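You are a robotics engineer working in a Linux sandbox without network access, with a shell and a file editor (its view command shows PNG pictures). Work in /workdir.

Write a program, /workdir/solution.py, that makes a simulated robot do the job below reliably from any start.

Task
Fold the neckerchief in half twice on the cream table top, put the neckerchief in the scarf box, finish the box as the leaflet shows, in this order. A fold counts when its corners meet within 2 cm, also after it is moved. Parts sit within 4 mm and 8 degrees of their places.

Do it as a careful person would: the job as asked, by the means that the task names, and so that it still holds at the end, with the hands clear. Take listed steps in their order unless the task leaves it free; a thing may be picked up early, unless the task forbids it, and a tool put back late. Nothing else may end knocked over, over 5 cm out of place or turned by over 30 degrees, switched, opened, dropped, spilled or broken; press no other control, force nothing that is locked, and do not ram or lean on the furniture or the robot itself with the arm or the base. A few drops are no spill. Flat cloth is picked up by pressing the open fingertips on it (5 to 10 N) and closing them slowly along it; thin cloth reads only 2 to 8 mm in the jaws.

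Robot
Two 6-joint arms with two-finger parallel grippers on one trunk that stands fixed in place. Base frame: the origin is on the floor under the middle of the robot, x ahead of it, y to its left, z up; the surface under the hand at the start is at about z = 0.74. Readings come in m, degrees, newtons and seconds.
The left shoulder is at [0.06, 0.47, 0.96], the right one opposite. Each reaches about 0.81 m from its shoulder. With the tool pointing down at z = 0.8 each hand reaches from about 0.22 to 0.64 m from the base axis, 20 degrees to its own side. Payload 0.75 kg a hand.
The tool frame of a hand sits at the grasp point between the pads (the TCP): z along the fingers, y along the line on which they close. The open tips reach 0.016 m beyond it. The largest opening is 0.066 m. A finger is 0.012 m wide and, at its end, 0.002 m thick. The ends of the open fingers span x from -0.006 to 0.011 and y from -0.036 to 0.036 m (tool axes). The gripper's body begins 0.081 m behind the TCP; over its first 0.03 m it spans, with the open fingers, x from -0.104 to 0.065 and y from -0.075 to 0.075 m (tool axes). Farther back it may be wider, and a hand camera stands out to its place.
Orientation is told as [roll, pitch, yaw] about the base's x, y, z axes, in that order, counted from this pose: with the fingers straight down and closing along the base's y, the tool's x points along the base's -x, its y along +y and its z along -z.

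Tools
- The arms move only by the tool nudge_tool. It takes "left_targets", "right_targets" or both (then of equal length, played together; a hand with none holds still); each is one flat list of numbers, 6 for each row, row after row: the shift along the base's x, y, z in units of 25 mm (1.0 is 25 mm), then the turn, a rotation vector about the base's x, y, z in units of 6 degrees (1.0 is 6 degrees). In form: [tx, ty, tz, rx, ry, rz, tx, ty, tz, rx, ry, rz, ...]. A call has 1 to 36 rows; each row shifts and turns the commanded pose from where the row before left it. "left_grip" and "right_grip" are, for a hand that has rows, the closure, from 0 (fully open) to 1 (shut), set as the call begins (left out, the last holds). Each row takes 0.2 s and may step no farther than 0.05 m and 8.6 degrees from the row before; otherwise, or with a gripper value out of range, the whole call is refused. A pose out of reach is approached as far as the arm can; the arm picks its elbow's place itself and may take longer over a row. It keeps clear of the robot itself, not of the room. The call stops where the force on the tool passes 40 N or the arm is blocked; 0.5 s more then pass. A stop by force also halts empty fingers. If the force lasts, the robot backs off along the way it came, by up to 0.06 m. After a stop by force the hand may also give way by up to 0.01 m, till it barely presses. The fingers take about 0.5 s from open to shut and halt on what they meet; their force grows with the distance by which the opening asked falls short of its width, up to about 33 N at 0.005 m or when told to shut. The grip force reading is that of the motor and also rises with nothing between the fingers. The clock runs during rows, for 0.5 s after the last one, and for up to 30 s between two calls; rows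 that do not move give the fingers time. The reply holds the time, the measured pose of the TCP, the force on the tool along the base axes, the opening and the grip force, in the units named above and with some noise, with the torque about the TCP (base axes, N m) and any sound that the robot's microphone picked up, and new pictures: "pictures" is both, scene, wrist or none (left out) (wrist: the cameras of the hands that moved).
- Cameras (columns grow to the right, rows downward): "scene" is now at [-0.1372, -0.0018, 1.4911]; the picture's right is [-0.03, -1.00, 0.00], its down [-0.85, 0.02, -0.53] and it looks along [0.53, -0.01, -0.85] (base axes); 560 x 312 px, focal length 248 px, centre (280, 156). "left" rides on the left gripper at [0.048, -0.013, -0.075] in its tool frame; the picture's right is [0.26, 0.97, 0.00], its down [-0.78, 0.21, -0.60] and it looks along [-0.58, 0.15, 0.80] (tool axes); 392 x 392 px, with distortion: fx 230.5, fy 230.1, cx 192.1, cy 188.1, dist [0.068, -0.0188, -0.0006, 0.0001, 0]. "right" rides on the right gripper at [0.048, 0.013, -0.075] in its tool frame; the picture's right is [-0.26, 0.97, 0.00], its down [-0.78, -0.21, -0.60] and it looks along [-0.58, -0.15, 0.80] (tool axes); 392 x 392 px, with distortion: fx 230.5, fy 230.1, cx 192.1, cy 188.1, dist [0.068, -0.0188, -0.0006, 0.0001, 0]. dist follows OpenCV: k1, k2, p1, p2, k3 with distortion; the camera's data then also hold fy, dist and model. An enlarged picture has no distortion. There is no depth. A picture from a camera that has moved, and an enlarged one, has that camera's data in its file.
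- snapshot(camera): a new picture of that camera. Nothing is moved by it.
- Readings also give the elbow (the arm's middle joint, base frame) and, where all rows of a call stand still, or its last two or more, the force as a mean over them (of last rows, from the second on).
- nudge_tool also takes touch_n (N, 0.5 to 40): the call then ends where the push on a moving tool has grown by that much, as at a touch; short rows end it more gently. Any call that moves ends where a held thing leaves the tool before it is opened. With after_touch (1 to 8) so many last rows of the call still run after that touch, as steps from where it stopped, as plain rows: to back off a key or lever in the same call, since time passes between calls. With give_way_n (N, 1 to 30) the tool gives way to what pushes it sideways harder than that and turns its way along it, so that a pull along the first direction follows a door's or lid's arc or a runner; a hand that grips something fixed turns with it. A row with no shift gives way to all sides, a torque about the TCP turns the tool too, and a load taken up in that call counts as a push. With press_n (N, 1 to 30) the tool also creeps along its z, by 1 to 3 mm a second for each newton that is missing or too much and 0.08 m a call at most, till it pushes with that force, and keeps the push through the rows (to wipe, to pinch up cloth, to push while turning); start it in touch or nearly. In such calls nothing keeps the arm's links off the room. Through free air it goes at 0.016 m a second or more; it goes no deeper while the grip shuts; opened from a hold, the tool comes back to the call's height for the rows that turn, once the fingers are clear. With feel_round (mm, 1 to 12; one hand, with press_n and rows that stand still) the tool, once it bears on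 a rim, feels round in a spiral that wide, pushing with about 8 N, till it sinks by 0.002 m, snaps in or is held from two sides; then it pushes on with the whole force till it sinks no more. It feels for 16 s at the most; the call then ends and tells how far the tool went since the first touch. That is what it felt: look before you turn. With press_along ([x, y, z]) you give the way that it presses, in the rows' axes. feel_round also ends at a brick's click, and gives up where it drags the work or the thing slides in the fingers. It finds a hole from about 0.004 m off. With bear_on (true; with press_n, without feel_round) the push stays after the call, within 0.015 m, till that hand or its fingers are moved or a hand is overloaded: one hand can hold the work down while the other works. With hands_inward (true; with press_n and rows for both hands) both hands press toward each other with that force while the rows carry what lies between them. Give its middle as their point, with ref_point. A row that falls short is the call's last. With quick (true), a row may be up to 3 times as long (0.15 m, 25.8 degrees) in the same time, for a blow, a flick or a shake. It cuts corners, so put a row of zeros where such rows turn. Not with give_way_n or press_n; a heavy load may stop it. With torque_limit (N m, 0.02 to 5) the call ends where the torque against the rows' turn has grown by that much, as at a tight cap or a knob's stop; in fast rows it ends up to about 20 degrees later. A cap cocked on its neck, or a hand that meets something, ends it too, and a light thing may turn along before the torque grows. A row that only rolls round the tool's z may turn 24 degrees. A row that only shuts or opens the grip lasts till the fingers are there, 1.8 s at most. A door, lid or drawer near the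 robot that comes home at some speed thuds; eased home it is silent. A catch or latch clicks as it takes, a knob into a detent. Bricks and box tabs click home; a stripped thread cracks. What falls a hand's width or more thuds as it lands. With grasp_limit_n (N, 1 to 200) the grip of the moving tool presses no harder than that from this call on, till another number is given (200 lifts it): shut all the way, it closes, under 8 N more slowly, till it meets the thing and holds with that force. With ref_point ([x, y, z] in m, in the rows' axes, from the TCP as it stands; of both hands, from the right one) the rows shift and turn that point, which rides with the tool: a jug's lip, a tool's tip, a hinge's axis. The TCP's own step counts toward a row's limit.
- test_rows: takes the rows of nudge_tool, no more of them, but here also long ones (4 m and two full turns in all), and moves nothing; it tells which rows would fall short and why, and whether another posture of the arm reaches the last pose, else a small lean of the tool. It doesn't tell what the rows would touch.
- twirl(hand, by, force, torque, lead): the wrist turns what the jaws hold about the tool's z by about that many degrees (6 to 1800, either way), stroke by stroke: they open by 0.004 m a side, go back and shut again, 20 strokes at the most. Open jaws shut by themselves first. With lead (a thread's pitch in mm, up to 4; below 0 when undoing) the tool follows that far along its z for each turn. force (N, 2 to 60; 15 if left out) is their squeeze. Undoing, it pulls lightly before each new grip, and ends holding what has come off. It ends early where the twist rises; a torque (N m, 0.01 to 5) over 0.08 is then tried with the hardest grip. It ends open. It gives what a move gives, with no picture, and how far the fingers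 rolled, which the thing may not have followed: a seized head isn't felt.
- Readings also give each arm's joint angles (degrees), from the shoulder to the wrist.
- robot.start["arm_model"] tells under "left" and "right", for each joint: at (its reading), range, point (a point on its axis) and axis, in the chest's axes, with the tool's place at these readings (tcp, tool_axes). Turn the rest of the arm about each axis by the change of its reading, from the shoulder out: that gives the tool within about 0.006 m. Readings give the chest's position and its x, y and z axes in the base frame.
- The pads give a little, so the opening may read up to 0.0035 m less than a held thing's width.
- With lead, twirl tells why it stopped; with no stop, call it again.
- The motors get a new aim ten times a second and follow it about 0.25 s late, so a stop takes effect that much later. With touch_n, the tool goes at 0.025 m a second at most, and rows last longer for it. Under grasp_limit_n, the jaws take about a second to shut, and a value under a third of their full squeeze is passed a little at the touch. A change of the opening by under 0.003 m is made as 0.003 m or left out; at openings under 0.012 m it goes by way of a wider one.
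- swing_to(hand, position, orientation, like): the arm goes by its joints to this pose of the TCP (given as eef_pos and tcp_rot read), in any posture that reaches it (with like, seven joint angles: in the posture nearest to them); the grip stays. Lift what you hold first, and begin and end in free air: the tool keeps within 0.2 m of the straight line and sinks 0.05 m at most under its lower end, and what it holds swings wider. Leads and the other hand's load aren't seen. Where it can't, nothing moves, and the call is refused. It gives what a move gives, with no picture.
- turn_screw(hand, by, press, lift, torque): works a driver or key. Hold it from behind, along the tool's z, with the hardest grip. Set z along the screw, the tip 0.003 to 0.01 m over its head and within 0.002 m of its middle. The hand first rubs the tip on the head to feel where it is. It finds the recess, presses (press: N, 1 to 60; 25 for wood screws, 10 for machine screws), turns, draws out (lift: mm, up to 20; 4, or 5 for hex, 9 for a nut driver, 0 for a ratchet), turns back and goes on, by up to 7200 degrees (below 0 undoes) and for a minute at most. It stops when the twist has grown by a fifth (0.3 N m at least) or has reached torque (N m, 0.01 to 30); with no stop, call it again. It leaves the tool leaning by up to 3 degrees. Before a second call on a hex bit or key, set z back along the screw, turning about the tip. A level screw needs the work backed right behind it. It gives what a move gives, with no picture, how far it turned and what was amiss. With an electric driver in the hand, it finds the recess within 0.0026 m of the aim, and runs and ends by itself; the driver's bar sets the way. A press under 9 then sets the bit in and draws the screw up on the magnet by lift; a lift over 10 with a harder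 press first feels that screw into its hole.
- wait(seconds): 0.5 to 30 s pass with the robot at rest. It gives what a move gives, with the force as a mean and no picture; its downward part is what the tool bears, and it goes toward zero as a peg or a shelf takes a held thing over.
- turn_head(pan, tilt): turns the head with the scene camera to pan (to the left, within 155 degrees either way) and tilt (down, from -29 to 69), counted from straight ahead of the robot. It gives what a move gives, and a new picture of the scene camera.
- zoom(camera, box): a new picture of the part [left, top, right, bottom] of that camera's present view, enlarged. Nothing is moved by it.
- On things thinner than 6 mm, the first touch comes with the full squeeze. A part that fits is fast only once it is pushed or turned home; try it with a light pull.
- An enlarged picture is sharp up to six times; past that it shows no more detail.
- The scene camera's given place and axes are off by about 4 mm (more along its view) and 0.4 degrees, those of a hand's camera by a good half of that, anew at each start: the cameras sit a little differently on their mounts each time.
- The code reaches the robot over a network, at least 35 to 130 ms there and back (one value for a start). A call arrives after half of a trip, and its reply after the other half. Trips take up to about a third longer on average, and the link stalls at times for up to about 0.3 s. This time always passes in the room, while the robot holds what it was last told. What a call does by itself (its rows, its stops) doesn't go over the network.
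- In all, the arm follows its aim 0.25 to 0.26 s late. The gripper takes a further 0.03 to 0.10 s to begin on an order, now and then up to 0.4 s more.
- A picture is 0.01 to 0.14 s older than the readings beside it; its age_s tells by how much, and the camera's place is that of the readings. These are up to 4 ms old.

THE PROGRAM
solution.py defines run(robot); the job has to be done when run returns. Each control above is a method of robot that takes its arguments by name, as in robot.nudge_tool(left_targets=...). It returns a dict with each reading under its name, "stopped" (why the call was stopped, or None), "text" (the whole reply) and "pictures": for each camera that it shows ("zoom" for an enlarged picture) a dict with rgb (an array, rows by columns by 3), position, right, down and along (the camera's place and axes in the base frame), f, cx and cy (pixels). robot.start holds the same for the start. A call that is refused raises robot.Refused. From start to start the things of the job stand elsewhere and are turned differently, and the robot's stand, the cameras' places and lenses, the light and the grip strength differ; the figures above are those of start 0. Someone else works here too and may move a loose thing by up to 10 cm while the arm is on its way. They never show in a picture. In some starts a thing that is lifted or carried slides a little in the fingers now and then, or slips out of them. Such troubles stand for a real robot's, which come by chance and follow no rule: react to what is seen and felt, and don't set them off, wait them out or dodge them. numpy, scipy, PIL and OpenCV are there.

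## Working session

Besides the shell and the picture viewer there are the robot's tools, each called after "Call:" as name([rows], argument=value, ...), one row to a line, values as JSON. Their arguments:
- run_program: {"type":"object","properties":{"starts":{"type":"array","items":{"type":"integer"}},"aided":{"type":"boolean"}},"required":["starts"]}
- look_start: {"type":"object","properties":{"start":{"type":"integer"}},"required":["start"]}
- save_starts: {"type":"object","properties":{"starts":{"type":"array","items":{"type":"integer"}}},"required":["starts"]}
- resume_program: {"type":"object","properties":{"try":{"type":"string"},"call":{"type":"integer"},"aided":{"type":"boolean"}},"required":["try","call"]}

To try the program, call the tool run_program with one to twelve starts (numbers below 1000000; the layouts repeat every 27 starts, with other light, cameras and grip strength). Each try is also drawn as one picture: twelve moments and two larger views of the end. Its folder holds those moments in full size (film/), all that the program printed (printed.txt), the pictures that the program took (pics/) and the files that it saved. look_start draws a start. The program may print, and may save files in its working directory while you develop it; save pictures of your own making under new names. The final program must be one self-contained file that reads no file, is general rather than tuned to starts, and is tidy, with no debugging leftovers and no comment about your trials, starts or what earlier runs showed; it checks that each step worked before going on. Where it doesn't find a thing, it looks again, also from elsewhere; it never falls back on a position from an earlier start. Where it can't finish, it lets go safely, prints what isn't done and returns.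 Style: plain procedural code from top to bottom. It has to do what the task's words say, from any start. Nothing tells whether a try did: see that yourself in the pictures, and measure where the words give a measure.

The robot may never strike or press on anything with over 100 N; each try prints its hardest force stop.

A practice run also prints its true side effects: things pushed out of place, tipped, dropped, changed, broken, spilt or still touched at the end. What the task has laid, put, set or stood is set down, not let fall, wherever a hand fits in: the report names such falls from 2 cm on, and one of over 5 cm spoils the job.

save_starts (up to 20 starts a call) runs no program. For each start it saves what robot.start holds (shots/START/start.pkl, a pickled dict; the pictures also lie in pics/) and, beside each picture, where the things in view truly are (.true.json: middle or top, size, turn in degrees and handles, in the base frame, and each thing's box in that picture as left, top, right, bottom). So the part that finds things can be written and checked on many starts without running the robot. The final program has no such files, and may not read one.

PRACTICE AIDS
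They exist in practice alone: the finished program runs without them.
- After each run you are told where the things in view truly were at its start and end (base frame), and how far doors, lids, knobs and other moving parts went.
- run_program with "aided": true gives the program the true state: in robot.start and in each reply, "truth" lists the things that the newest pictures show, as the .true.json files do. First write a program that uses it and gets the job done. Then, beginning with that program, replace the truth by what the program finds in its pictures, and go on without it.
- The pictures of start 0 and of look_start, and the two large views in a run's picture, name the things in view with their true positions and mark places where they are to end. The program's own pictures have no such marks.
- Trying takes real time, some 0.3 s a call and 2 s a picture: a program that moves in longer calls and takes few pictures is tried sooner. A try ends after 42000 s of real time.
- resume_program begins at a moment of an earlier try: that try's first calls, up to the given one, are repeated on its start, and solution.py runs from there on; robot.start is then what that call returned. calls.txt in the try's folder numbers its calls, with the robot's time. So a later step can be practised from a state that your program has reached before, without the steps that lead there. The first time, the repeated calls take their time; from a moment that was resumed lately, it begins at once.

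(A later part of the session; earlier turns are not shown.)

```bash
cd /workdir; cat dev/p7_cloth.py dev/p7b_fold.py
```

```text
# ---------------------------------------------------------------- holding the cloth

CLOTH_SQUEEZE = 7
PINCH_SPAN = 0.045
CORNER_HOLD = np.array([0.031, 0.015])      # along the edge on which the jaws close, and in from it


def holds_cloth(*hands):
    return all(opening(hand) > 0.0012 for hand in hands)


def pinch_choice(hand, xy, way, wish=None):
    """(cost, yaw, lean) of the easiest pinch at xy that closes along `way`; the cost is infinite if there is none."""
    best = (np.inf, 0.0, 0.0)
    out = outward(hand, xy)
    for yaw in (out + wrap(bearing(way) + side - out) for side in (90, -90)):
        ahead = 1 if abs(yaw - out) < 90 else -1
        for lean in np.array([0, 6, 12, -8, 18, 24, -16, 30, 36]) * ahead:
            T = tool_pose(above(xy, 0.0), yaw, lean)
            if clearance(gripper_points(T, PINCH_SPAN), np.array([PLATE])) > 0.012 and reaches(hand, T, shifted(T, UP * 0.08)):
                best = min(best, (abs(lean) / 15 + abs(yaw - (out if wish is None else wish)) / 90, yaw, lean))
                break
    return best


def hover(spots, aside=0.0):
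    """Brings the open hands over their spots (xy, yaw, lean), each from its own side, and has their cameras look."""
    goals = {hand: tool_pose(above(xy, 0.075), yaw, lean) for hand, (xy, yaw, lean) in spots.items()}
    if aside:
        swing({hand: shifted(T, [0, aside * SIDE[hand], 0.03]) for hand, T in goals.items()})
    swing(goals, grips={hand: JAWS for hand in spots}, rest=2, pictures="wrist")


def close_look(hand, plan, xy):
    """Where the hand's picture shows the bit of cloth that the plan has at xy; None if it is no longer there."""
    view = hand_view(hand)
    close = cloth_plan(view, xy - 0.12, xy + 0.12)
    points = xy + patch((-0.09, 0.09), (-0.09, 0.09))
    points = points[np.linalg.norm(points - xy, axis=1) < 0.09]
    shift = np.zeros(2)
    for blur in (0.005, 0.002):
        due = plan_at(plan, points, blur)[0]

        def misses(shift):
            ink, seen = plan_at(close, points + shift, blur)
            return (ink - seen * due) / max(np.linalg.norm(seen * due), 1e-3)
        shift = least_squares(lambda shift: np.r_[misses(shift), 10 * shift], shift, x_scale=1e-3, max_nfev=12).x
    note("close look", hand, shift * 1000, "%.2f" % (misses(shift) ** 2).sum())
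    dump("close_" + hand, (view, plan["view"], xy))
    return xy + shift if (misses(shift) ** 2).sum() < 0.6 and np.linalg.norm(shift) < 0.012 else None


def pinch(spots, high=0.0, span=PINCH_SPAN, force=7):
    """Presses the open fingertips on the cloth at each spot (xy, yaw, lean), shuts them slowly and lifts a little."""
    goals = {hand: tool_pose(above(xy, 0.002 + high), yaw, lean) for hand, (xy, yaw, lean) in spots.items()}
    for room, step in ((0.018, 0.02), (0.006, 0.008)):
        near = {hand: shifted(T, UP * room) for hand, T in goals.items()}
        glide({hand: [T] for hand, T in near.items()}, step=step, rest=1, grips={hand: span for hand in spots})
        settle(near, 0.0015, 2)
    note("near", [(tips(hand) - above(spots[hand][0], 0)) * 1000 for hand in spots])
    glide({hand: [T] for hand, T in goals.items()}, step=0.008)
    note("down", [(tips(hand) - above(spots[hand][0], 0)) * 1000 for hand in spots])
    still(spots, 8, press_n=force)
    note("pressed", [(tips(hand) - above(spots[hand][0], 0)) * 1000 for hand in spots])
    level = {hand: np.r_[0, 0, 0, np.cross(UP, pose(hand)[:3, 1]) * pose(hand)[2, 1]] for hand in spots}
    nudge({hand: [row] + [np.zeros(6)] * 3 for hand, row in level.items()}, press_n=force)
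    peek("pressed", spots)
    still(spots, 10, {hand: 0 for hand in spots}, press_n=force, grasp_limit_n=CLOTH_SQUEEZE)
    note("pinched", [(hand, (tips(hand) - above(spots[hand][0], 0)) * 1000, opening(hand)) for hand in spots])
    peek("pinched", spots)
    lift(spots, 0.05)
    note("lifted", [opening(hand) for hand in spots])
    for hand, (_, yaw, _) in spots.items():
        W[hand]["yaw"] = yaw
    return holds_cloth(*spots)


def leaning_poses(hand, points):
    """Tool poses for (x, y, height, yaw) of the fingertips, leaning outward as far as the reach asks for."""
    leans = [0]
    for *xy, height, yaw in points:
        out = outward(hand, xy)             # the motors' aim lies above and beyond the sagging hand
        poses = ((lean, tool_pose(above(xy, height), yaw, lean, out)) for lean in range(max(leans[-1] - 8, 0), 110, 4))
        leans.append(next((lean for lean, T in poses if reaches(hand, T, shifted(T, np.r_[0.012 * heading(out), 0.025]), margin=5)), None))
        if leans[-1] is None:
            raise Trouble(f"the {hand} arm cannot carry the cloth to {np.round([*xy, height], 2)}")
    leans, steps = np.array(leans[1:]), np.arange(len(points))
    leans = (leans - 6 * abs(steps[:, None] - steps)).max(1)
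    leans = np.convolve(np.pad(leans, 1, "edge"), [0.25, 0.5, 0.25], "valid")
    return [tool_pose(above(xy, height), yaw, lean, outward(hand, xy)) for (*xy, height, yaw), lean in zip(points, leans)]


def haul(paths, pace=0.03, **options):
    """Takes the fingertips through (x, y, height, yaw); tells whether the cloth is still in them."""
    points = {hand: [np.r_[tips(hand) - UP * W["table"], W[hand]["yaw"]]] for hand in paths}
    for goals in zip(*paths.values()):
        count = int(max(max(dist(points[hand][-1][:3], goal[:3]) / pace, abs(points[hand][-1][3] - goal[3]) / 6)
                        for hand, goal in zip(paths, goals))) + 1
        for hand, goal in zip(paths, goals):
            points[hand] += list(np.linspace(points[hand][-1], goal, count + 1)[1:])
    for hand, way in points.items():        # the wrist does not roll all the way round
        for point in way[1:]:
            point[3] = np.clip(point[3], outward(hand, point) - 160, outward(hand, point) + 160)
    glide({hand: leaning_poses(hand, way[1:]) for hand, way in points.items()}, step=max(pace, 0.046), **options)
    for hand, way in points.items():
        W[hand]["yaw"] = way[-1][3]
    return holds_cloth(*paths)


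def haul_both(path, half, yaws, **options):
    """Takes both hands, `half` to either side of the cloth's middle line, through (x, height)."""
    return haul({hand: [(x, cloth_middle() + SIDE[hand] * half, height, yaws[hand]) for x, height in path] for hand in HANDS},
                **options)


def let_go(*hands):
    """Lowers what the hands hold of the cloth, opens them and lifts them off."""
    high = [hand for hand in hands if holds_cloth(hand) and opening(hand) < 0.02 and tips(hand)[2] > W["table"] + 0.05]
    if high:
        haul({hand: [(*tips(hand)[:2], 0.04 + BOX_HIGH * (clearance([above(tips(hand), 0)], blocks_but("cloth")) < 0.04),
                      W[hand]["yaw"])] for hand in high})
    still(hands, 3, {hand: 0.035 for hand in hands})
    glide({hand: [shifted(pose(hand), -0.07 * pose(hand)[:3, 2])] for hand in hands}, step=0.015)


# ---------------------------------------------------------------- spreading the cloth

def flipped(sheet):
    return sheet[[0, 2, 1]]


def corner_grip(hand, plan, sheet):
    """The pinch (xy, yaw, lean) at a flat corner, along whichever edge suits the hand better, and the sheet along that edge."""
    choices = []
    for way in (sheet, flipped(sheet)):
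        cost, yaw, lean = pinch_choice(hand, on_sheet(way, CORNER_HOLD), way[1])
        choices.append((cost + 4 * (print_misses(plan, way, patch((0.006, 0.065), (0.006, 0.03)), 0.002) ** 2).sum(), yaw, lean, way))
    cost, yaw, lean, way = min(choices, key=lambda choice: choice[0])
    return (on_sheet(way, CORNER_HOLD), yaw, lean) if cost < np.inf else None, way


def edge_grips(hand, plan, way):
    """Pinches (xy, yaw, lean) that the hand can make on the cloth's edge, farthest in this way first."""
    spots = [(xy, *pinch_choice(hand, xy, along)) for xy, along in edge_spots(plan, way)]
    return [(xy, yaw, lean) for xy, cost, yaw, lean in spots if cost < 2.8]


def take_tip(hand, way):
    """Pinches the corner that trails the hanging cloth in this way. Gives where it lay, or None."""
    for attempt in range(3):
        park(hand)
        plan = see_cloth()
        outline = plan["low"] + cloth_outline(plan)[0] * plan["cell"]
        last = (outline @ way).max()
        corners = [sheet for sheet, _ in find_corners(plan, 0.42) if sheet[0] @ way > last - 0.04]
        spot, sheet = corner_grip(hand, plan, corners[0]) if corners and attempt == 0 else (None, None)
        if spot is not None:
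            hover({hand: spot})
            xy = close_look(hand, plan, spot[0])
            spot = spot if xy is None else (xy, *spot[1:])
        else:
            spots = [spot for spot in edge_grips(hand, plan, way) if spot[0] @ way > last - 0.08]
            if not spots:
                return None
            spot = spots[attempt // 2 % len(spots)]
            hover({hand: spot})
        dump("tip", (plan["view"], corners, spot))
        note("tip", hand, len(corners), spot)
        if pinch({hand: spot}):
            return spot[0]
    return None


def hang_by_two_corners(attempt):
    """From any heap: gets a corner into each hand, two that are neighbours. Gives the hands' yaws, or None.

    Hung from a point of its edge, the cloth ends in a corner; hung from that point and that corner, in the next one.
    """
    y = cloth_middle()
    spots = edge_grips("left", see_cloth(), heading(125))
    if not spots:
        return None
    hover({"left": spots[attempt % len(spots)]})
    if not pinch({"left": spots[attempt % len(spots)]}, 0.005):
        return None
    end = np.array([0.62, y + 0.25])
    if not haul({"left": [(*tips("left")[:2], 0.3, W["left"]["yaw"]), (0.27, -0.06, 0.55, -66)]}, rest=4):
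        return None
    if not haul({"left": [(0.3, -0.035, 0.53, -60), (*end, 0.08, -25)]}, rest=1):
        return None
    way = unit([0.27, -0.06] - end)
    tip = take_tip("right", way)
    if tip is None:
        return None
    mark("PC")
    half = 0.47 * (dist(end, tip) + 0.02)
    yaws = {"left": -45, "right": W["right"]["yaw"] + 90 - bearing(-way)}
    if not haul_both([(0.42, 0.2), (0.24, 0.42)], half, yaws, rest=4) or not haul_both([(0.28, 0.35), (0.58, 0.08)], half, yaws):
        return None
    let_go("left")
    if take_tip("left", heading(180)) is None or not holds_cloth("right"):
        return None
    return {"left": W["left"]["yaw"] - 45, "right": yaws["right"]}


def lay_away(yaws):
    """Lets the cloth hang from two corners and lays it out away from the robot."""
    haul_both([(0.4, 0.2), (0.2, 0.43)], 0.15, yaws, rest=4)
    mark("hang1")
    haul_both([(0.21, 0.39), (0.29, 0.35), (0.63, 0.035)], 0.15, yaws, rest=1)


# ---------------------------------------------------------------- folding

MIDDLE_HOLD = np.array([CLOTH / 2, 0.014])
MIDDLE_PATCHES = [patch((CLOTH / 2 - half, CLOTH / 2 + half), (0.006, depth)) for half, depth in ((0.06, 0.15), (0.09, 0.18), (0.045, 0.21))]


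def ahead():
    """How much farther off than usual the table begins."""
    return max(W["near"] - 0.222, 0.0)


def edge_middle(plan, edge):
    """The sheet at the middle of an edge, set along it by the dots and by the stripe's length from the corners."""
    sheet, stripe = edge[3, 0], 0.0172
    middle = on_sheet(sheet, (CLOTH / 2, stripe))
    fits = [fit_print(plan, sheet, uv) for uv in MIDDLE_PATCHES]
    shifts = [0.0] + [(on_sheet(fit, (CLOTH / 2, stripe)) - middle) @ sheet[1] for fit, miss in fits if miss < 0.15]
    for first, way in ((0, 1), (6, -1)):
        if all((i, 0) in edge for i in range(first, 3, way)):
            points = [on_sheet(edge[i, 0], (NODES[i] - way * (NODES[0] - stripe) * (i == first), stripe)) for i in range(first, 3 + way, way)]
            shifts.append(way * (CLOTH / 2 - stripe - sum(map(dist, points, points[1:]))))
    note("middle", np.array(shifts) * 1000)
    return np.vstack([sheet[0] + np.median(shifts) * sheet[1], sheet[1:]])


def pinch_pair(plan, spots):
    """Both hands pinch their spots (xy, yaw, lean), after a close look."""
    hover(spots)
    seen = {hand: close_look(hand, plan, spot[0]) for hand, spot in spots.items()}
    return all(xy is not None for xy in seen.values()) and pinch({hand: (seen[hand], *spots[hand][1:]) for hand in spots})


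def middle_spots(plan, edges):
    """Pinches (xy, yaw, lean) for both hands at the middles of two opposite edges; None if there are none."""
    choices = []
    for pair in zip(edges, edges[2:] + edges[:2]):
        if all((3, 0) in edge for edge in pair) and pair[0][3, 0][2] @ heading(-90) > 0.6:
            sheets = {hand: edge_middle(plan, edge) for hand, edge in zip(HANDS, pair)}
            spots, total = {}, 0
            for hand, sheet in sheets.items():
                xy = on_sheet(sheet, MIDDLE_HOLD) + OFFSET[hand] * sheet[1] * np.sign(sheet[1][0])
                cost, yaw, lean = pinch_choice(hand, xy, sheet[1], bearing(sheet[2]))
                spots[hand], total = (xy, yaw, lean), total + cost
            choices.append((total, spots))
    cost, spots = min(choices, key=lambda choice: choice[0], default=(np.inf, None))
    return spots if cost < 4 else None


def first_fold(plan, spots):
    """Lifts the cloth by the middles of two edges, so that it hangs double, and lays it down away from the robot."""
    if not pinch_pair(plan, spots):
        return False
    yaws = {hand: W[hand]["yaw"] - wrap(W[hand]["yaw"] - 90, 180) for hand in HANDS}
    x = ahead()
    if not haul_both([(np.mean([tips(hand)[0] for hand in HANDS]) - 0.05, 0.22), (x + 0.25, 0.27), (x + 0.2, 0.21)], 0.182, yaws, rest=8):
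        return False
    hanging("hangA")
    mark("hangA")
    lay = [(0.28, 0.195), (0.36, 0.145), (0.405, 0.09), (0.425, 0.06), (0.438, 0.035), (0.445, 0.015)]
    if not haul_both(np.array(lay) + [x, 0], 0.182, yaws, pace=0.12, quick=True, rest=1):
        return False
    meet("laid")
    still(HANDS, 3, {hand: 0.03 for hand in HANDS})
    glide({hand: [shifted(pose(hand), [0.03, 0, 0.003]), shifted(pose(hand), [0.035, 0, 0.07])] for hand in HANDS}, step=0.012)
    return True


def cloth_ends(plan, start, way):
    """How far the cloth goes on from a point in this way."""
    filled = cloth_outline(plan)[1].astype(np.float32)
    steps = np.arange(0, 0.25, 0.001)
    inside = map_coordinates(filled, ((start + steps[:, None] * unit(way) - plan["low"]) / plan["cell"]).T, order=1)
    return float(steps[np.argmax(np.r_[inside[:-1], 0] < 0.5)])


def second_fold(plan, edge):
    """Lifts the double cloth by the middles of its long sides, and lays it down toward the box."""
    near = edge_middle(plan, edge)
    far = edge[3, 2]
    inner = on_sheet(far, (CLOTH / 2, NODES[2]))
    holds = [(on_sheet(near, MIDDLE_HOLD + [0, 0.002]), near), (inner + unit(far[2]) * (cloth_ends(plan, inner, far[2]) - 0.016), far)]
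    choices = []
    for hands in (HANDS, HANDS[::-1]):
        spots, total = {}, 0
        for hand, (xy, sheet), back in zip(hands, holds, (180, 0)):
            cost, yaw, lean = pinch_choice(hand, xy, sheet[1], outward(hand, xy) + wrap(bearing(sheet[2]) + back - outward(hand, xy)))
            spots[hand], total = (xy, yaw, lean), total + cost
        choices.append((total, spots))
    note("second", choices)
    spots = min(choices, key=lambda choice: choice[0])[1]
    hands = list(spots)
    for hand in hands:
        hover({hand: spots[hand]}, 0.1)
        xy = close_look(hand, plan, spots[hand][0])
        if xy is None:
            return False
        spots[hand] = (xy, *spots[hand][1:])
    if not pinch(spots, 0.002, SPAN2[0]):
        return False
    length = dist(*(tips(hand)[:2] for hand in hands))
    note("bar", length, dist(holds[0][0], holds[1][0]))
    length = dist(holds[0][0], holds[1][0])
    x, y = 0.265 + ahead(), cloth_middle()
    yaws = {hand: W[hand]["yaw"] - wrap(W[hand]["yaw"], 180) for hand in hands}

    def bar(path, **options):
        return haul({hand: [(x + k * length, y + across, height, yaws[hand]) for across, height in path] for k, hand in enumerate(hands)}, **options)
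    if not bar([(0.0, 0.15), (0.08, 0.24), (0.125, 0.2)], rest=8):
        return False
    note("hangB", [tips(h) for h in hands], [opening(h) for h in hands])
    oc("hangB")
    mark("hangB")
    if not bar([(0.045, 0.185), (-0.03, 0.14), (-0.072, 0.085), (-0.092, 0.055), (-0.104, 0.033), (-0.11, 0.016)], pace=0.12, quick=True, rest=1):
        return False
    meet("laid2")
    still(HANDS, 3, {hand: 0.035 for hand in HANDS})
    glide({hand: [shifted(pose(hand), [0, -0.03, 0.004]), shifted(pose(hand), [0, -0.035, 0.07])] for hand in HANDS}, step=0.012)
    return True
```

```bash
cd /workdir; cat dev/p6_print.py dev/p8_dev.py dev/x_util.py dev/m_x.py dev/build.py; cat tmp/last.sh
```

```text
# ---------------------------------------------------------------- reading the neckerchief's print

CLOTH = 0.39                                # length of a side
LYING = 0.002                               # height of the cloth's upper face on the table
CELL = 0.002


def ink_of_print(u, v):
    """The print at the distances u and v from two edges: 1 is white, 0 red and -1 blue."""
    inside = np.minimum(np.minimum(u, CLOTH - u), np.minimum(v, CLOTH - v))
    i, j = np.round((u - CLOTH / 2) / 0.03), np.round((v - CLOTH / 2) / 0.03)
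    off = abs(u - CLOTH / 2 - 0.03 * i) + abs(v - CLOTH / 2 - 0.03 * j)
    dots = np.where((i + j) % 2, off < 0.008, 0.6 * (off < 0.0035)) * (inside > 0.06)
    return dots + (abs(inside - 0.0172) < 0.0033) - 1.0 * (abs(inside - 0.0455) < 0.0055)


def soft_print(blur):
    """The blurred print, one cell a millimetre."""
    if ("print", blur) not in W:
        u, v = (np.mgrid[:round(CLOTH * 1000), :round(CLOTH * 1000)] + 0.5) / 1000
        W["print", blur] = cv2.GaussianBlur(ink_of_print(u, v).astype(np.float32), (0, 0), blur * 1000)
    return W["print", blur]


def cloth_plan(view, low, high, height=LYING, cell=CELL):
    """The inks that a picture shows between two corners of the table, redrawn from above."""
    fine, seen = plan_of(view, low, np.asarray(high) + 1e-6, height, cell / 2)
    red, blue, light = colour(view, fine, 0.5)
    if view["camera"] != "scene":           # the black fingers hide what is behind them
        seen &= cv2.dilate(((light < -1.1) & (red < 0.3) & (blue < 0.3)).astype(np.uint8), np.ones((5, 5))) == 0
    ink = np.clip((0.8 - red) / 0.6, 0, 1) * np.clip((0.28 - blue) / 0.08, -1, 1)
    rows, columns = np.array(ink.shape) // 2 * 2
    ink, red, seen = (cv2.resize(part[:rows, :columns].astype(np.float32), (columns // 2, rows // 2), interpolation=cv2.INTER_AREA)
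                      for part in (ink * seen, cloth_red(view, fine) & seen, seen))
    return {"ink": ink, "red": red > 0.5, "seen": seen > 0.9, "low": np.asarray(low) + cell / 4, "cell": cell}


def plan_at(plan, points, blur):
    """The blurred ink at these points of the table, and how well they are seen."""
    if blur not in plan:
        plan[blur] = [cv2.GaussianBlur(plan[part].astype(np.float32), (0, 0), blur / plan["cell"]) for part in ("ink", "seen")]
    return [map_coordinates(part, ((points - plan["low"]) / plan["cell"]).T, order=1) for part in plan[blur]]


def print_misses(plan, sheet, uv, blur):
    """How the plan differs from the print at the cloth points uv, laid out by sheet = (corner, way of u, way of v)."""
    ink, seen = plan_at(plan, on_sheet(sheet, uv), blur)
    due = map_coordinates(soft_print(blur + 0.0003), uv.T * 1000 - 0.5, order=1, mode="nearest")
    return (ink - seen * due) / max(np.linalg.norm(seen * due), 1e-3) + (seen.mean() < 0.4) / np.sqrt(len(uv))


def on_sheet(sheet, uv):
    return sheet[0] + np.asarray(uv, float) @ sheet[1:]


def patch(u_range, v_range):
    return np.mgrid[u_range[0]:u_range[1]:0.0025, v_range[0]:v_range[1]:0.0025].reshape(2, -1).T


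def fit_print(plan, sheet, uv, blurs=(0.003, 0.0015)):
    """Shifts, turns and shears the sheet till its print matches the plan at uv; gives it with what is left over."""
    middle = uv.mean(0)

    def laid(x):
        ways = np.array([heading(x[2]) * x[4], heading(x[3]) * x[5]])
        return np.vstack([x[:2] - middle @ ways, ways])
    x = np.r_[on_sheet(sheet, middle), bearing(sheet[1]), bearing(sheet[2]), 1.0, 1.0]
    for blur in blurs:
        x = least_squares(lambda x: np.r_[print_misses(plan, laid(x), uv, blur), 2.0 * (x[4:] - 1)], x,
                          x_scale=[1e-3, 1e-3, 1.0, 1.0, 0.02, 0.02], max_nfev=12).x
    return laid(x), float((print_misses(plan, laid(x), uv, blurs[-1]) ** 2).sum())


CORNER_PATCH = patch((0.006, 0.085), (0.006, 0.085))


def find_corners(plan, limit=0.5):
    """The cloth's corners that lie flat and in sight, clearest first: (sheet, how badly the print matches)."""
    ink = cv2.GaussianBlur(plan["ink"], (0, 0), 0.002 / plan["cell"])
    reach = int(0.1 / plan["cell"])
    grid = np.stack(np.mgrid[-reach:reach + 1, -reach:reach + 1], -1) * plan["cell"]
    halves = {1: [], -1: []}
    for angle in range(0, 360, 6):
        for side, misses in halves.items():
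            u, v = grid @ heading(angle), grid @ heading(angle + 90 * side)
            used = ((v > 0.005) & (v < np.minimum(u, 0.062)) & (u < 0.085)).astype(np.float32)
            due = used * map_coordinates(soft_print(0.0023), [u * 1000, v * 1000], order=1, mode="nearest")
            misses.append(1 + (cv2.filter2D(ink * ink, -1, used) - 2 * cv2.filter2D(ink, -1, due)) / (due ** 2).sum())
    first, second = np.array(halves[1]), np.array(halves[-1])
    both = np.array([first + np.roll(second, -k, 0) + 0.02 * abs(k - 15) for k in range(12, 19)])
    best = both.min((0, 1)) / 2
    fits = []
    while best.min() < limit + 0.25 and len(fits) < 8:
        i, j = np.unravel_index(best.argmin(), best.shape)
        k, angle = np.unravel_index(both[:, :, i, j].argmin(), both.shape[:2])
        sheet = np.array([plan["low"] + plan["cell"] * np.array([i, j]), heading(6 * angle), heading(6 * (angle + 12 + k))])
        fits.append(fit_print(plan, sheet, CORNER_PATCH))
        cv2.circle(best, (int(j), int(i)), int(0.035 / plan["cell"]), 9.0, -1)
    corners = []
    for sheet, miss in sorted(fits, key=lambda fit: fit[1]):
        if miss < limit and abs(sheet[1] @ sheet[2]) < 0.42 and all(dist(sheet[0], other[0]) > 0.025 for other, _ in corners):
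            corners.append((sheet, miss))
    return corners


NODES = np.linspace(0.03, CLOTH - 0.03, 7)  # the print is followed from node to node


def node_patch(node):
    return patch(*np.clip(NODES[list(node), None] + [-0.045, 0.045], [0.006, 0.08], [CLOTH - 0.08, CLOTH - 0.006]))


def follow_print(plan, corner):
    """How the cloth lies as far as its print can be followed from a corner: a sheet for each node (i, j)."""
    sheets, waiting, tried = {}, [(0.0, (0, 0), corner)], []
    while waiting:
        waiting.sort(key=lambda entry: -entry[0])
        _, node, guess = waiting.pop()
        if node in sheets or tried.count(node) > 1:
            continue
        tried.append(node)
        sheet, miss = fit_print(plan, guess, node_patch(node), (0.004, 0.002))
        uv = NODES[list(node)]
        if miss < 0.3 and dist(on_sheet(sheet, uv), on_sheet(guess, uv)) < 0.01 and abs(sheet[1] @ sheet[2]) < 0.45:
            sheets[node] = sheet
            waiting += [(miss, (node[0] + i, node[1] + j), sheet) for i, j in ((1, 0), (0, 1), (-1, 0), (0, -1))
                        if 0 <= node[0] + i < len(NODES) and 0 <= node[1] + j < len(NODES)]
    return sheets


def flat_part(plan):
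    """The largest part of the cloth that can be followed from one of its corners."""
    best = {}
    for corner, _ in find_corners(plan, 0.4):
        if all(dist(on_sheet(sheet, NODES[list(node)]), corner[0]) > 0.06 for node, sheet in best.items()):
            best = max(best, follow_print(plan, corner), key=len)
    return best


def by_edges(sheets):
    """The same sheets four times, told from each edge in turn; the next edge begins where this one ends."""
    edges = [sheets]
    for _ in range(3):
        edges.append({(j, len(NODES) - 1 - i): np.array([on_sheet(sheet, (CLOTH, 0)), sheet[2], -sheet[1]])
                      for (i, j), sheet in edges[-1].items()})
    return edges


def cloth_middle():
    """The y on which the cloth is spread: between box and lid, and as nearly ahead of the robot as can be."""
    return W["cloth middle"]


def see_cloth():
    """The plan of the table's middle, from the head camera."""
    low, high = np.array([0.2, cloth_middle() - 0.3]), np.array([0.68, cloth_middle() + 0.3])
    view = look_at([above((x, y), 0.0) for x in (low[0] + 0.02, high[0]) for y in (low[1], high[1])], 0.0)
    plan = cloth_plan(view, low, high)
    plan["view"] = view  # DEV
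    return plan


def cloth_outline(plan):
    """The outline of the largest piece of cloth in the plan, as cells and as a filled mask."""
    filled = np.zeros(plan["red"].shape, np.uint8)
    closed = cv2.morphologyEx(plan["red"].astype(np.uint8), cv2.MORPH_CLOSE, np.ones((5, 5)))
    outlines = cv2.findContours(closed, cv2.RETR_EXTERNAL, cv2.CHAIN_APPROX_NONE)[0]
    if not outlines or max(map(cv2.contourArea, outlines)) * plan["cell"] ** 2 < 0.002:
        raise Trouble("the neckerchief is not in sight")
    outline = max(outlines, key=cv2.contourArea)
    return outline[:, 0, ::-1], cv2.drawContours(filled, [outline], -1, 1, -1)


def edge_spots(plan, way):
    """Places where the white stripe runs along the cloth's outline, farthest in this way first: (xy, way of the stripe)."""
    filled = cloth_outline(plan)[1]
    depth = cv2.distanceTransform(filled, cv2.DIST_L2, 5) * plan["cell"]
    cells = np.argwhere((depth > 0.011) & (depth < 0.021))
    white = np.maximum(plan["ink"], 0) * (depth > 0.004)
    steps = np.linspace(-0.022, 0.022, 12)[:, None] / plan["cell"]
    ways = COMPASS[:18]
    lines = [np.moveaxis(cells[:, None] + steps * along, -1, 0) for along in ways]
    stripe = np.array([map_coordinates(white, line, order=1).mean(1) for line in lines])
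    on_cloth = np.array([np.minimum(map_coordinates(depth, line, order=1).min(1) / 0.006, 1) for line in lines])
    scores = 0.05 * np.minimum(stripe / 0.6, 1) + 0.03 * on_cloth + cells @ way * plan["cell"]
    spots = []
    for k in np.argsort(-scores.max(0)):
        xy = plan["low"] + cells[k] * plan["cell"]
        if len(spots) < 8 and all(dist(xy, other) > 0.03 for other, _ in spots):
            spots.append((xy, ways[scores[:, k].argmax()]))
    return spots


# ======== development only
import pickle, base64, zlib, time
np.set_printoptions(precision=3, suppress=True, linewidth=200)
LOG = open("log.txt", "w")
CALLS = [0]
def note(*a):
    print("%.0f #%d" % (W["reply"]["time_s"], CALLS[0]), *a, file=LOG, flush=True)
class Tap:
    def __init__(self, robot): self._r = robot; self.start = robot.start; self.Refused = robot.Refused
    def __getattr__(self, name):
        def call(**kw):
            r = getattr(self._r, name)(**kw); CALLS[0] += 1
            if r.get("truth"):
                for t in r["truth"]: TRUTH[t["name"] + ("" if "centre" in t else " top")] = t
            if r.get("stopped") and "as much as was asked" not in r["stopped"] or "short" in r["text"]:
                note("!!", name, r.get("stopped"), [l for l in r["text"].split("\n") if "short" in l])
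            for l in r["text"].split("\n"):
                if "sound" in l or "hear" in l: note("~~", l)
            return r
        return call
TRUTH = {}
def mark(name):
    pickle.dump(({k: v for k, v in W.items() if k != "robot" and isinstance(k, str)}, CALLS[0]), open("mark_%s.pkl" % name, "wb"))
    note("MARK", name, CALLS[0])
def dump(name, obj):
    pickle.dump((obj, {k: v for k, v in W.items() if k != "robot" and isinstance(k, str)}, dict(TRUTH)), open("%03d_%s.pkl" % (CALLS[0], name), "wb"))
def begin(robot):
    if STATE:
        st = robot.start
        key = min(STATE, key=lambda k: abs(k[-1] - st.get("time_s", k[-1])) + (np.abs(np.array(k[:-1]) - st["left_joint angles"]).sum() if "left_joint angles" in st else 0))
        state, n = pickle.loads(zlib.decompress(base64.b64decode(STATE[key])))
        W.update(state); W["robot"] = Tap(robot); CALLS[0] = n; W["reply"]["pictures"] = {}
        if "left_eef_pos" in robot.start: W["reply"] = robot.start
        note("resumed", n, list(st)[:6]); look()
        return False
    W.update(robot=Tap(robot), reply=robot.start, table=0.74, scene={"mount": np.eye(4)})
    load_arms(robot.start)
    return True
def oc(tag=''):
    look()
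    if 'neckerchief' not in TRUTH: return None
    t=TRUTH['neckerchief']; note(tag,np.array(t['own_corners']).ravel(),t['lies_open']); return np.array(t['own_corners'])
def st(tag,h):
    r=W['reply']; note(tag,tips(h),r[h+'_ft_force'],r[h+'_grip_width'],r[h+'_gripper_force'])
PEEK=[0]
def peek(tag,hands):
    if PEEK[0]:
        for h in hands: dump("peek_%s_%s"%(tag,h),hand_view(h))
def meet(tag):
    c=oc(tag)
    if c is not None:
        d=sorted((round(1000*dist(c[i],c[j])),i,j) for i in range(4) for j in range(i)); note(tag,'MEET',d[:2],'max',d[-1][0])
    return c
OFFSET={'left':0,'right':0}
def hanging(tag):
    c=oc()
    if c is None: return
    for h in HANDS:
        t=tips(h); k=np.argsort(abs(c[:,1]-t[1]))[:2]; note(tag,h,k,[(c[i]-t)*1000 for i in sorted(k)])
SPAN2=[.062]
def zone(V, c=(.42, 0), b=.25): V.append(look_at([above(c, 0)], b))
def brief(tag,h,t0):
    r=W['reply']
    note(tag,'dt %.1f'%(r['time_s']-t0),'z %.4f'%tips(h)[2],'tilt %.1f %.1f'%tuple(np.degrees(pose(h)[2,[1,0]])),'fz',r[h+'_ft_force'][2],'w',r[h+'_grip_width'],'F',r[h+'_gripper_force'])
def crop(v): return {'rgb':cv2.resize(v['rgb'][10:290,56:336],(312,312))}
def guarded(f):
    def run(robot):
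        V=[]; begin(robot)
        try: f(V)
        except Exception as e:
            import traceback; note('EXC',traceback.format_exc()[-700:])
        dump('x',V)
    return run
@guarded
def run(V):
    lay_out(); PEEK[0]=1
    plan=see_cloth(); V.append(plan['view'])
    E=by_edges(flat_part(plan)); edge=[e for e in E if (3,0) in e and (3,2) in e][0]
    ok=second_fold(plan,edge); note('ok',ok)
    park(*HANDS); meet('fold2'); V.append(see_cloth()['view']); mark('fold2')
"""build.py main_file [mark.pkl] : concatenates dev/p*.py + main into solution.py"""
import sys,glob,zlib,base64,pickle
parts=sorted(glob.glob('/workdir/dev/p[1-7]*.py'))+['/workdir/dev/p8_dev.py']
src=''.join(open(p).read() for p in parts)
st={}
for f in sys.argv[2:]:
    b=open(f,'rb').read(); s,n=pickle.loads(b); print(f.split('/')[-2],'resume at call',n)
    s={k:v for k,v in s.items() if k!='overview'}; s['reply']={k:v for k,v in s['reply'].items() if k!='pictures'}
    st[tuple(s['reply']['left_joint angles'])+(s['reply']['time_s'],)]=base64.b64encode(zlib.compress(pickle.dumps((s,n)))).decode()
src+="STATE = %r\n"%st+open("/workdir/dev/x_util.py").read()+open(sys.argv[1]).read()
compile(src,'solution.py','exec')
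open('/workdir/solution.py','w').write(src)
d=$(ls -d runs/* | tail -1); cat $d/log.txt | cut -c1-${3:-220}; tail -4 $d/printed.txt; python3 tmp/show.py $d ${1:-5} ${2:-1}
```

```bash
cd /workdir; cat dev/p4_gifts.py
```

```text
# ---------------------------------------------------------------- room for the hands

PLATE = [-0.325, 0.0, 0.0, 0.5, 1.0, 0.11]  # blocks: x, y, yaw, half length, half width, height


def carton_blocks(name):
    length, width, _ = SHAPES[name][0]
    if name == "box":
        return np.array([[*W["box"], length, width, BOX_HIGH]])
    return np.array([[*W["lid"], length, width, LID_HIGH], [*W["lid"], 0.04, 0.07, 0.052]])


def blocks_but(*skipped):
    """All that stands in the way, but for the named things."""
    blocks = [[PLATE]] + [carton_blocks(name) for name in SHAPES if name not in skipped]
    blocks += [[[*xy, 0, 0.017, 0.017, 0.035]] for name, xy in W["gifts"].items() if name not in skipped]
    blocks += [[[*xy, 0, 0.01, 0.01, W["cloth high"]]] for xy in W["cloth"] if "cloth" not in skipped]
    return np.vstack(blocks)


def clearance(points, blocks):
    """The least distance from the points to the blocks; below zero inside one."""
    d = np.asarray(points)[:, None] - np.c_[blocks[:, :2], W["table"] + blocks[:, 5]]
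    c, s = heading(blocks[:, 2])
    out = np.stack([abs(d[..., 0] * c + d[..., 1] * s) - blocks[:, 3],
                    abs(d[..., 1] * c - d[..., 0] * s) - blocks[:, 4], d[..., 2]], -1)
    return float((np.linalg.norm(np.maximum(out, 0), axis=-1) + np.minimum(out.max(-1), 0)).min())


def gripper_points(T, width):
    fingers = [[x, side * (width / 2 + 0.002 + 0.3 * back), TIP - back] for back in (0, 0.012, 0.025, 0.045, 0.07)
               for side in (-1, 1) for x in (-0.006 - 0.1 * back, 0.008 + 0.1 * back)]
    body = [[x, y, -0.081] for x, y in ((0.02, -0.075), (0.02, 0.075), (-0.02, -0.075), (-0.02, 0.075),
                                        (0.06, -0.02), (0.06, 0.02), (0.03, 0.0))]
    return apply(T, fingers + body + [[-0.104, -0.03, -0.105], [-0.104, 0.03, -0.105]])


def touch_down(hand, force=3.0, **options):
    return still([hand], 4, press_n=force, press_along=[0, 0, -1], **options)


def lift(hands, by, **options):
    return glide({hand: [shifted(pose(hand), UP * by)] for hand in hands}, step=0.015, **options)


def back_off(hand, by):
    """Draws the fingers back along their own line."""
    glide({hand: [shifted(pose(hand), -by * pose(hand)[:3, 2])]}, step=0.015)


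def over_all(hand, goal, **options):
    """Takes the empty hand to a pose by a way that passes over everything on the table."""
    for T in (pose(hand), goal):
        short = W["table"] + 0.11 - apply(T, [0, 0, TIP])[2]
        high = shifted(T, UP * short)
        if short > 0.01 and reaches(hand, high):
            swing({hand: high}, step=0.035)
    swing({hand: goal}, step=0.03, **options)


# ---------------------------------------------------------------- the gifts

GIFT_SQUEEZE = 15
POCKET_ROW, POCKET_TOP, POCKET_FLOOR = 0.123, 0.016, 0.004


def grip_pose(place, grip, height=0.0):
    """The tool's pose on a gift that stands at place; grip: the yaw from the gift's own, and the lean."""
    return tool_pose(above(place, 0.017 + height), place[2] + grip[0], grip[1], depth=TIP - 0.003)


def grip_width(name, grip):
    return GIFTS[name][0][0 if round(grip[0] / 90) % 2 else 1]


def pose_cost(hand, T, width, blocks, room):
    """How awkward a pose over the table is; None if the hand cannot take it and come to it along its fingers."""
    q = solve_arm(hand, T)
    if q is None or not reaches(hand, shifted(T, -0.06 * T[:3, 2])) or not reaches(hand, shifted(T, UP * 0.04)):
        return None
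    return 0.4 * abs(q[5]) + 300 * max(room - clearance(gripper_points(T, width), blocks), 0)


def plan_grip(hand, name, place, turns, leans, height=0.0):
    """The best grip among these turns and leans, with its cost; the grip is None if there is none."""
    blocks, best = blocks_but(name, *["box", "cloth"] * (height > 0)), (None, np.inf)
    for yaw in turns:
        for lean in leans:
            grip = yaw, lean if abs(wrap(place[2] + yaw - outward(hand, place))) < 90 else -lean
            cost = pose_cost(hand, grip_pose(place, grip, height), grip_width(name, grip) + 0.02, blocks, 0.006)
            if cost is not None:
                cost += abs(grip[1]) / 20 + abs(wrap(yaw, 90)) / 10
                best = min(best, (grip, cost), key=lambda choice: choice[1])
                break
    return best


def any_grip(hand, name, place, height=0.0):
    return plan_grip(hand, name, place, range(0, 360, 15), range(0, 61, 6), height)


def holds(hand, width):
    return width - 0.005 < opening(hand) < width + 0.003


def take_gift(hand, name, place, grip, height=0.0):
    """Looks at the gift from close by and grips it. Gives the gift's frame in the tool's, or None."""
    width = grip_width(name, grip)
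    T = grip_pose(place, grip, height)
    over_all(hand, shifted(T, -0.06 * T[:3, 2]), grips={hand: JAWS}, rest=2, pictures="wrist")
    seen = gift_in(hand_view(hand), name, place, 0.012, height)
    period = 90 if GIFTS[name][0][0] == GIFTS[name][0][1] else 180
    if seen is None or abs(wrap(seen[2] - place[2], period)) > 20:
        return None
    place = np.r_[seen[:2], place[2] + wrap(seen[2] - place[2], period)]
    T = grip_pose(place, grip, height)
    near = shifted(T, -0.03 * T[:3, 2])
    glide({hand: [near]}, step=0.015, rest=1, grips={hand: width + 0.02 + 0.0004 * abs(wrap(grip[0], 90))})
    settle({hand: near})
    glide({hand: [T]}, step=0.01, rest=1)
    settle({hand: T}, 0.0015)
    note("at grip", (pose(hand) - T)[:3, 3] * 1000)
    still([hand], 5, {hand: 0}, grasp_limit_n=GIFT_SQUEEZE)
    note("gripped", opening(hand), W["reply"][hand + "_gripper_force"], (pose(hand) - T)[:3, 3] * 1000)
    askew = abs(wrap(grip[0], 90)) > 20 and width < opening(hand) < np.hypot(*GIFTS[name][0][:2])
    if not holds(hand, width) and not askew:
        still([hand], 3, {hand: min(opening(hand) + 0.02, JAWS)})
        back_off(hand, 0.06)
        return None
    if holds(hand, width):                  # the jaws have turned it square to themselves, and centred it
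        place[2] += wrap(grip[0], 90)
    held = np.linalg.inv(pose(hand)) @ flat_frame(place, height)
    held[1, 3] = 0.0
    return held


def low_path(hand, name, held, now, goal):
    """Poses that carry a gift upright from the frame `now` to just over its goal (x, y, yaw), no higher than need be."""
    size, blocks = GIFTS[name][0], blocks_but(name)
    start = np.r_[now[:2, 3], bearing(now[:, 0])]
    roll = [wrap(bearing(np.cross((flat_frame(place) @ np.linalg.inv(held))[:3, 1], UP)) - outward(hand, place))
            for place in (start, goal)]
    spin = roll[1] - roll[0] + outward(hand, goal) - outward(hand, start)
    count = int(max(dist(start[:2], goal[:2]) / 0.02, abs(spin) / 7)) + 2
    places = np.linspace(start, [goal[0], goal[1], start[2] + spin], count)
    heights = []
    for place in places:
        points = np.vstack([apply(flat_frame(place), block(*size[:2], 0, 0.01)),
                            gripper_points(flat_frame(place) @ np.linalg.inv(held), size[0])])
        height = 0.014
        while height < 0.12 and clearance(points + UP * height, blocks) < 0.014:
            height += 0.005
        heights.append(height)
    heights = [max(height - 0.012 * max(abs(i - k) - 1, 0) for k, height in enumerate(heights)) for i in range(count)]
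    return [flat_frame(place, height) @ np.linalg.inv(held) for place, height in zip(places, heights)]


def carry_gift(hand, name, held, goal):
    """Carries the gift to just over its goal; False if it has left the fingers."""
    path = low_path(hand, name, held, pose(hand) @ held, goal)
    for poses in (path[:1], path[1:]):
        glide({hand: poses}, step=0.021, rest=1)
        settle({hand: poses[-1]}, 0.005, 1)
        if opening(hand) < GIFTS[name][0][1] - 0.006:
            return False
    return True


def set_down(hand, held, place, height=0.0):
    """Lowers what the hand holds till it stands, and lets go."""
    goal = flat_frame(place, height) @ np.linalg.inv(held)
    glide({hand: [shifted(goal, UP * 0.006)]}, step=0.008, rest=1)
    settle({hand: shifted(goal, UP * 0.006)}, 0.003, 2)
    for _ in range(3):
        high = pose(hand)[2, 3] - goal[2, 3]
        if high > 0.001:
            glide({hand: [shifted(pose(hand), -UP * (high + 0.001))]}, step=0.005, rest=1)
    note("set down", ((pose(hand) @ held) - flat_frame(place, height))[:3, 3] * 1000)
    still([hand], 3, {hand: min(opening(hand) + 0.016, JAWS)})
    back_off(hand, 0.06)


def free_spot(hand, name, place, grip, price):
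    """The place on bare table, clear of all else, to which the hand can carry the gift at the lowest price(xy)."""
    blocks, y = blocks_but(name), table_middle()
    spots = [(price(xy), xy) for xy in np.mgrid[0.26:0.63:0.02, y - 0.6:y + 0.61:0.02].reshape(2, -1).T
             if 0.24 < dist(xy, shoulder(hand)[:2]) < 0.68]
    spots = [(cost + 60 * max(0.06 - room, 0), xy) for cost, xy in spots if cost < np.inf
             for room in [clearance([above(xy, 0.0)], blocks)] if room > 0.035]
    square = np.r_[place[:2], place[2] + wrap(grip[0], 90)]
    held = np.linalg.inv(grip_pose(place, grip)) @ flat_frame(square)
    choices = []
    for cost, xy in sorted(spots, key=lambda spot: spot[0])[:40]:
        for yaw in range(0, 360, 45):
            awkward = pose_cost(hand, flat_frame([*xy, yaw]) @ np.linalg.inv(held), GIFTS[name][0][0] + 0.016, blocks, 0.015)
            if awkward is not None:
                choices.append((cost + awkward, (*xy, yaw)))
    for _, goal in sorted(choices)[:60]:
        if reaches(hand, *low_path(hand, name, held, flat_frame(square), goal), margin=1.0):
            return np.array(goal)
    return None


def move_gift(hand, name, place, price, height=0.0):
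    """Moves a gift to a free spot of the table."""
    grip = any_grip(hand, name, place, height)[0]
    goal = None if grip is None else free_spot(hand, name, place, grip, price)
    note("move", hand, name, place, grip, goal)
    if goal is None:
        raise Trouble(f"the {name} cannot be reached")
    held = take_gift(hand, name, place, grip, height)
    if held is not None and carry_gift(hand, name, held, goal):
        set_down(hand, held, goal)


def locate_gift(name):
    """The place of a gift that the last survey has found, and the height of what it stands on."""
    xy = W["gifts"].get(name)
    if xy is not None:
        view = look_at([above(xy, 0.015)], 0.04)
        place = gift_in(view, name, xy, 0.02)
        if place is not None:
            return place, 0.0
    return None, 0.0


def in_cloth_zone(xy, margin=0.0):
    return xy[0] < 0.69 + margin and abs(xy[1] - cloth_middle()) < 0.29 + margin


def clear_the_table():
    """Moves the gifts that stand where the cloth is to be spread to one side."""
    for attempt in range(14):
        survey()
        inside = [name for name, xy in W["gifts"].items() if in_cloth_zone(xy)]
        if not inside:
            return
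        name = sorted(inside, key=lambda name: W["gifts"][name][0])[attempt // 7 % len(inside)]
        place, height = locate_gift(name)
        if place is None:
            continue
        hand = min(HANDS, key=lambda hand: any_grip(hand, name, place, height)[1] + 1.5 * (hand == "left"))
        move_gift(hand, name, place, lambda xy: np.inf if in_cloth_zone(xy, 0.03) else
                  3 * dist(xy, place[:2]) + 20 * max(dist(xy, shoulder(hand)[:2]) - 0.53, 0), height)
    raise Trouble("the table could not be cleared for the cloth")


def pocket_place(name):
    return np.r_[apply(flat_frame(W["box"]), [POCKET_ROW, GIFTS[name][3], 0])[:2], W["box"][2] + 90]


def push_home(hand, held, goal, rim, home):
    """Sets what the hand holds over its seat, whose rim and floor are at these heights, and pushes it in."""
    def height():
        return (pose(hand) @ held)[2, 3] - W["table"]

    def off(tag):  # DEV
        T = np.linalg.inv(flat_frame(goal)) @ pose(hand) @ held  # DEV
        note(tag, T[:3, 3] * 1000, np.degrees(turn_of(T[:3, :3])), W["reply"][hand + "_ft_force"], opening(hand))  # DEV
    for room, within in ((0.011, 0.0015), (0.004, 0.0008)):
        over = flat_frame(goal, rim + room) @ np.linalg.inv(held)
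        glide({hand: [over]}, step=0.008, rest=1)
        settle({hand: over}, within, 3)
    off("over")
    still([hand], 8, press_n=8)
    off("pressed")
    if abs(height() - rim) < 0.003:
        still([hand], 5, press_n=8, feel_round=4)
        off("felt")
    for force in (11, 14, 17):
        before = height()
        if home + 0.0015 < before < rim - 0.003:
            still([hand], 8, press_n=force)
            off("more")
        if before - height() < 0.0007 and before < home + 0.004:
            break
    return height() < home + 0.006


def seat_gift(name, place, grip):
    """Takes the gift with upright fingers and pushes it into its pocket; puts it back if it won't go in."""
    hand = "right"
    held = take_gift(hand, name, place, grip)
    goal = np.r_[pocket_place(name)[:2], W["box"][2] + (90 if name == "scent bottle" else 0) - grip[0]]
    if held is None or not carry_gift(hand, name, held, goal):
        return
    if push_home(hand, held, goal, POCKET_TOP, POCKET_FLOOR):
        still([hand], 3, {hand: opening(hand) + 0.008})
        back_off(hand, 0.06)
    elif carry_gift(hand, name, held, place):
        set_down(hand, held, place)


def is_seated(name):
    """Whether the head camera shows the gift down in its pocket."""
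    length, width, high = GIFTS[name][0]
    pocket, sunk = pocket_place(name), POCKET_TOP - 0.002
    view = look_at([above(pocket, 0.025)], 0.04)
    for _, xy, pixels in gift_patches(view, name)[:2]:
        place, miss = fit_gift(view, (length, width, high + POCKET_FLOOR - sunk), xy, pixels, sunk)
        note("seated?", name, place - pocket, miss)
        if dist(place[:2], pocket[:2]) < 0.004 and miss < 1.3:
            return True
    return False


def pack_gift(name):
    size = GIFTS[name][0]
    for attempt in range(12):
        survey()
        box = locate_carton("box")[0]
        if box is None:
            continue
        W["box"] = box
        if is_seated(name):
            return
        place, height = locate_gift(name)
        if place is None:
            continue
        turns = (0, 90, 180, 270) if size[0] == size[1] else (0, 180) if name == "scent bottle" else (90, 270)
        grip, cost = plan_grip("right", name, place, turns, [0])
        note("pack", name, place, grip, cost)
        if cost < 2.0 and height == 0:
            seat_gift(name, place, grip)
        elif any_grip("right", name, place, height)[1] < 3.0:
            move_gift("right", name, place, lambda xy: 5 * dist(xy, (0.42, W["box"][1] + 0.22)), height)
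        else:
            move_gift("left", name, place, lambda xy: 15 * dist(xy, (0.33, -0.02)), height)
    raise Trouble(f"the {name} is not in its pocket")
```

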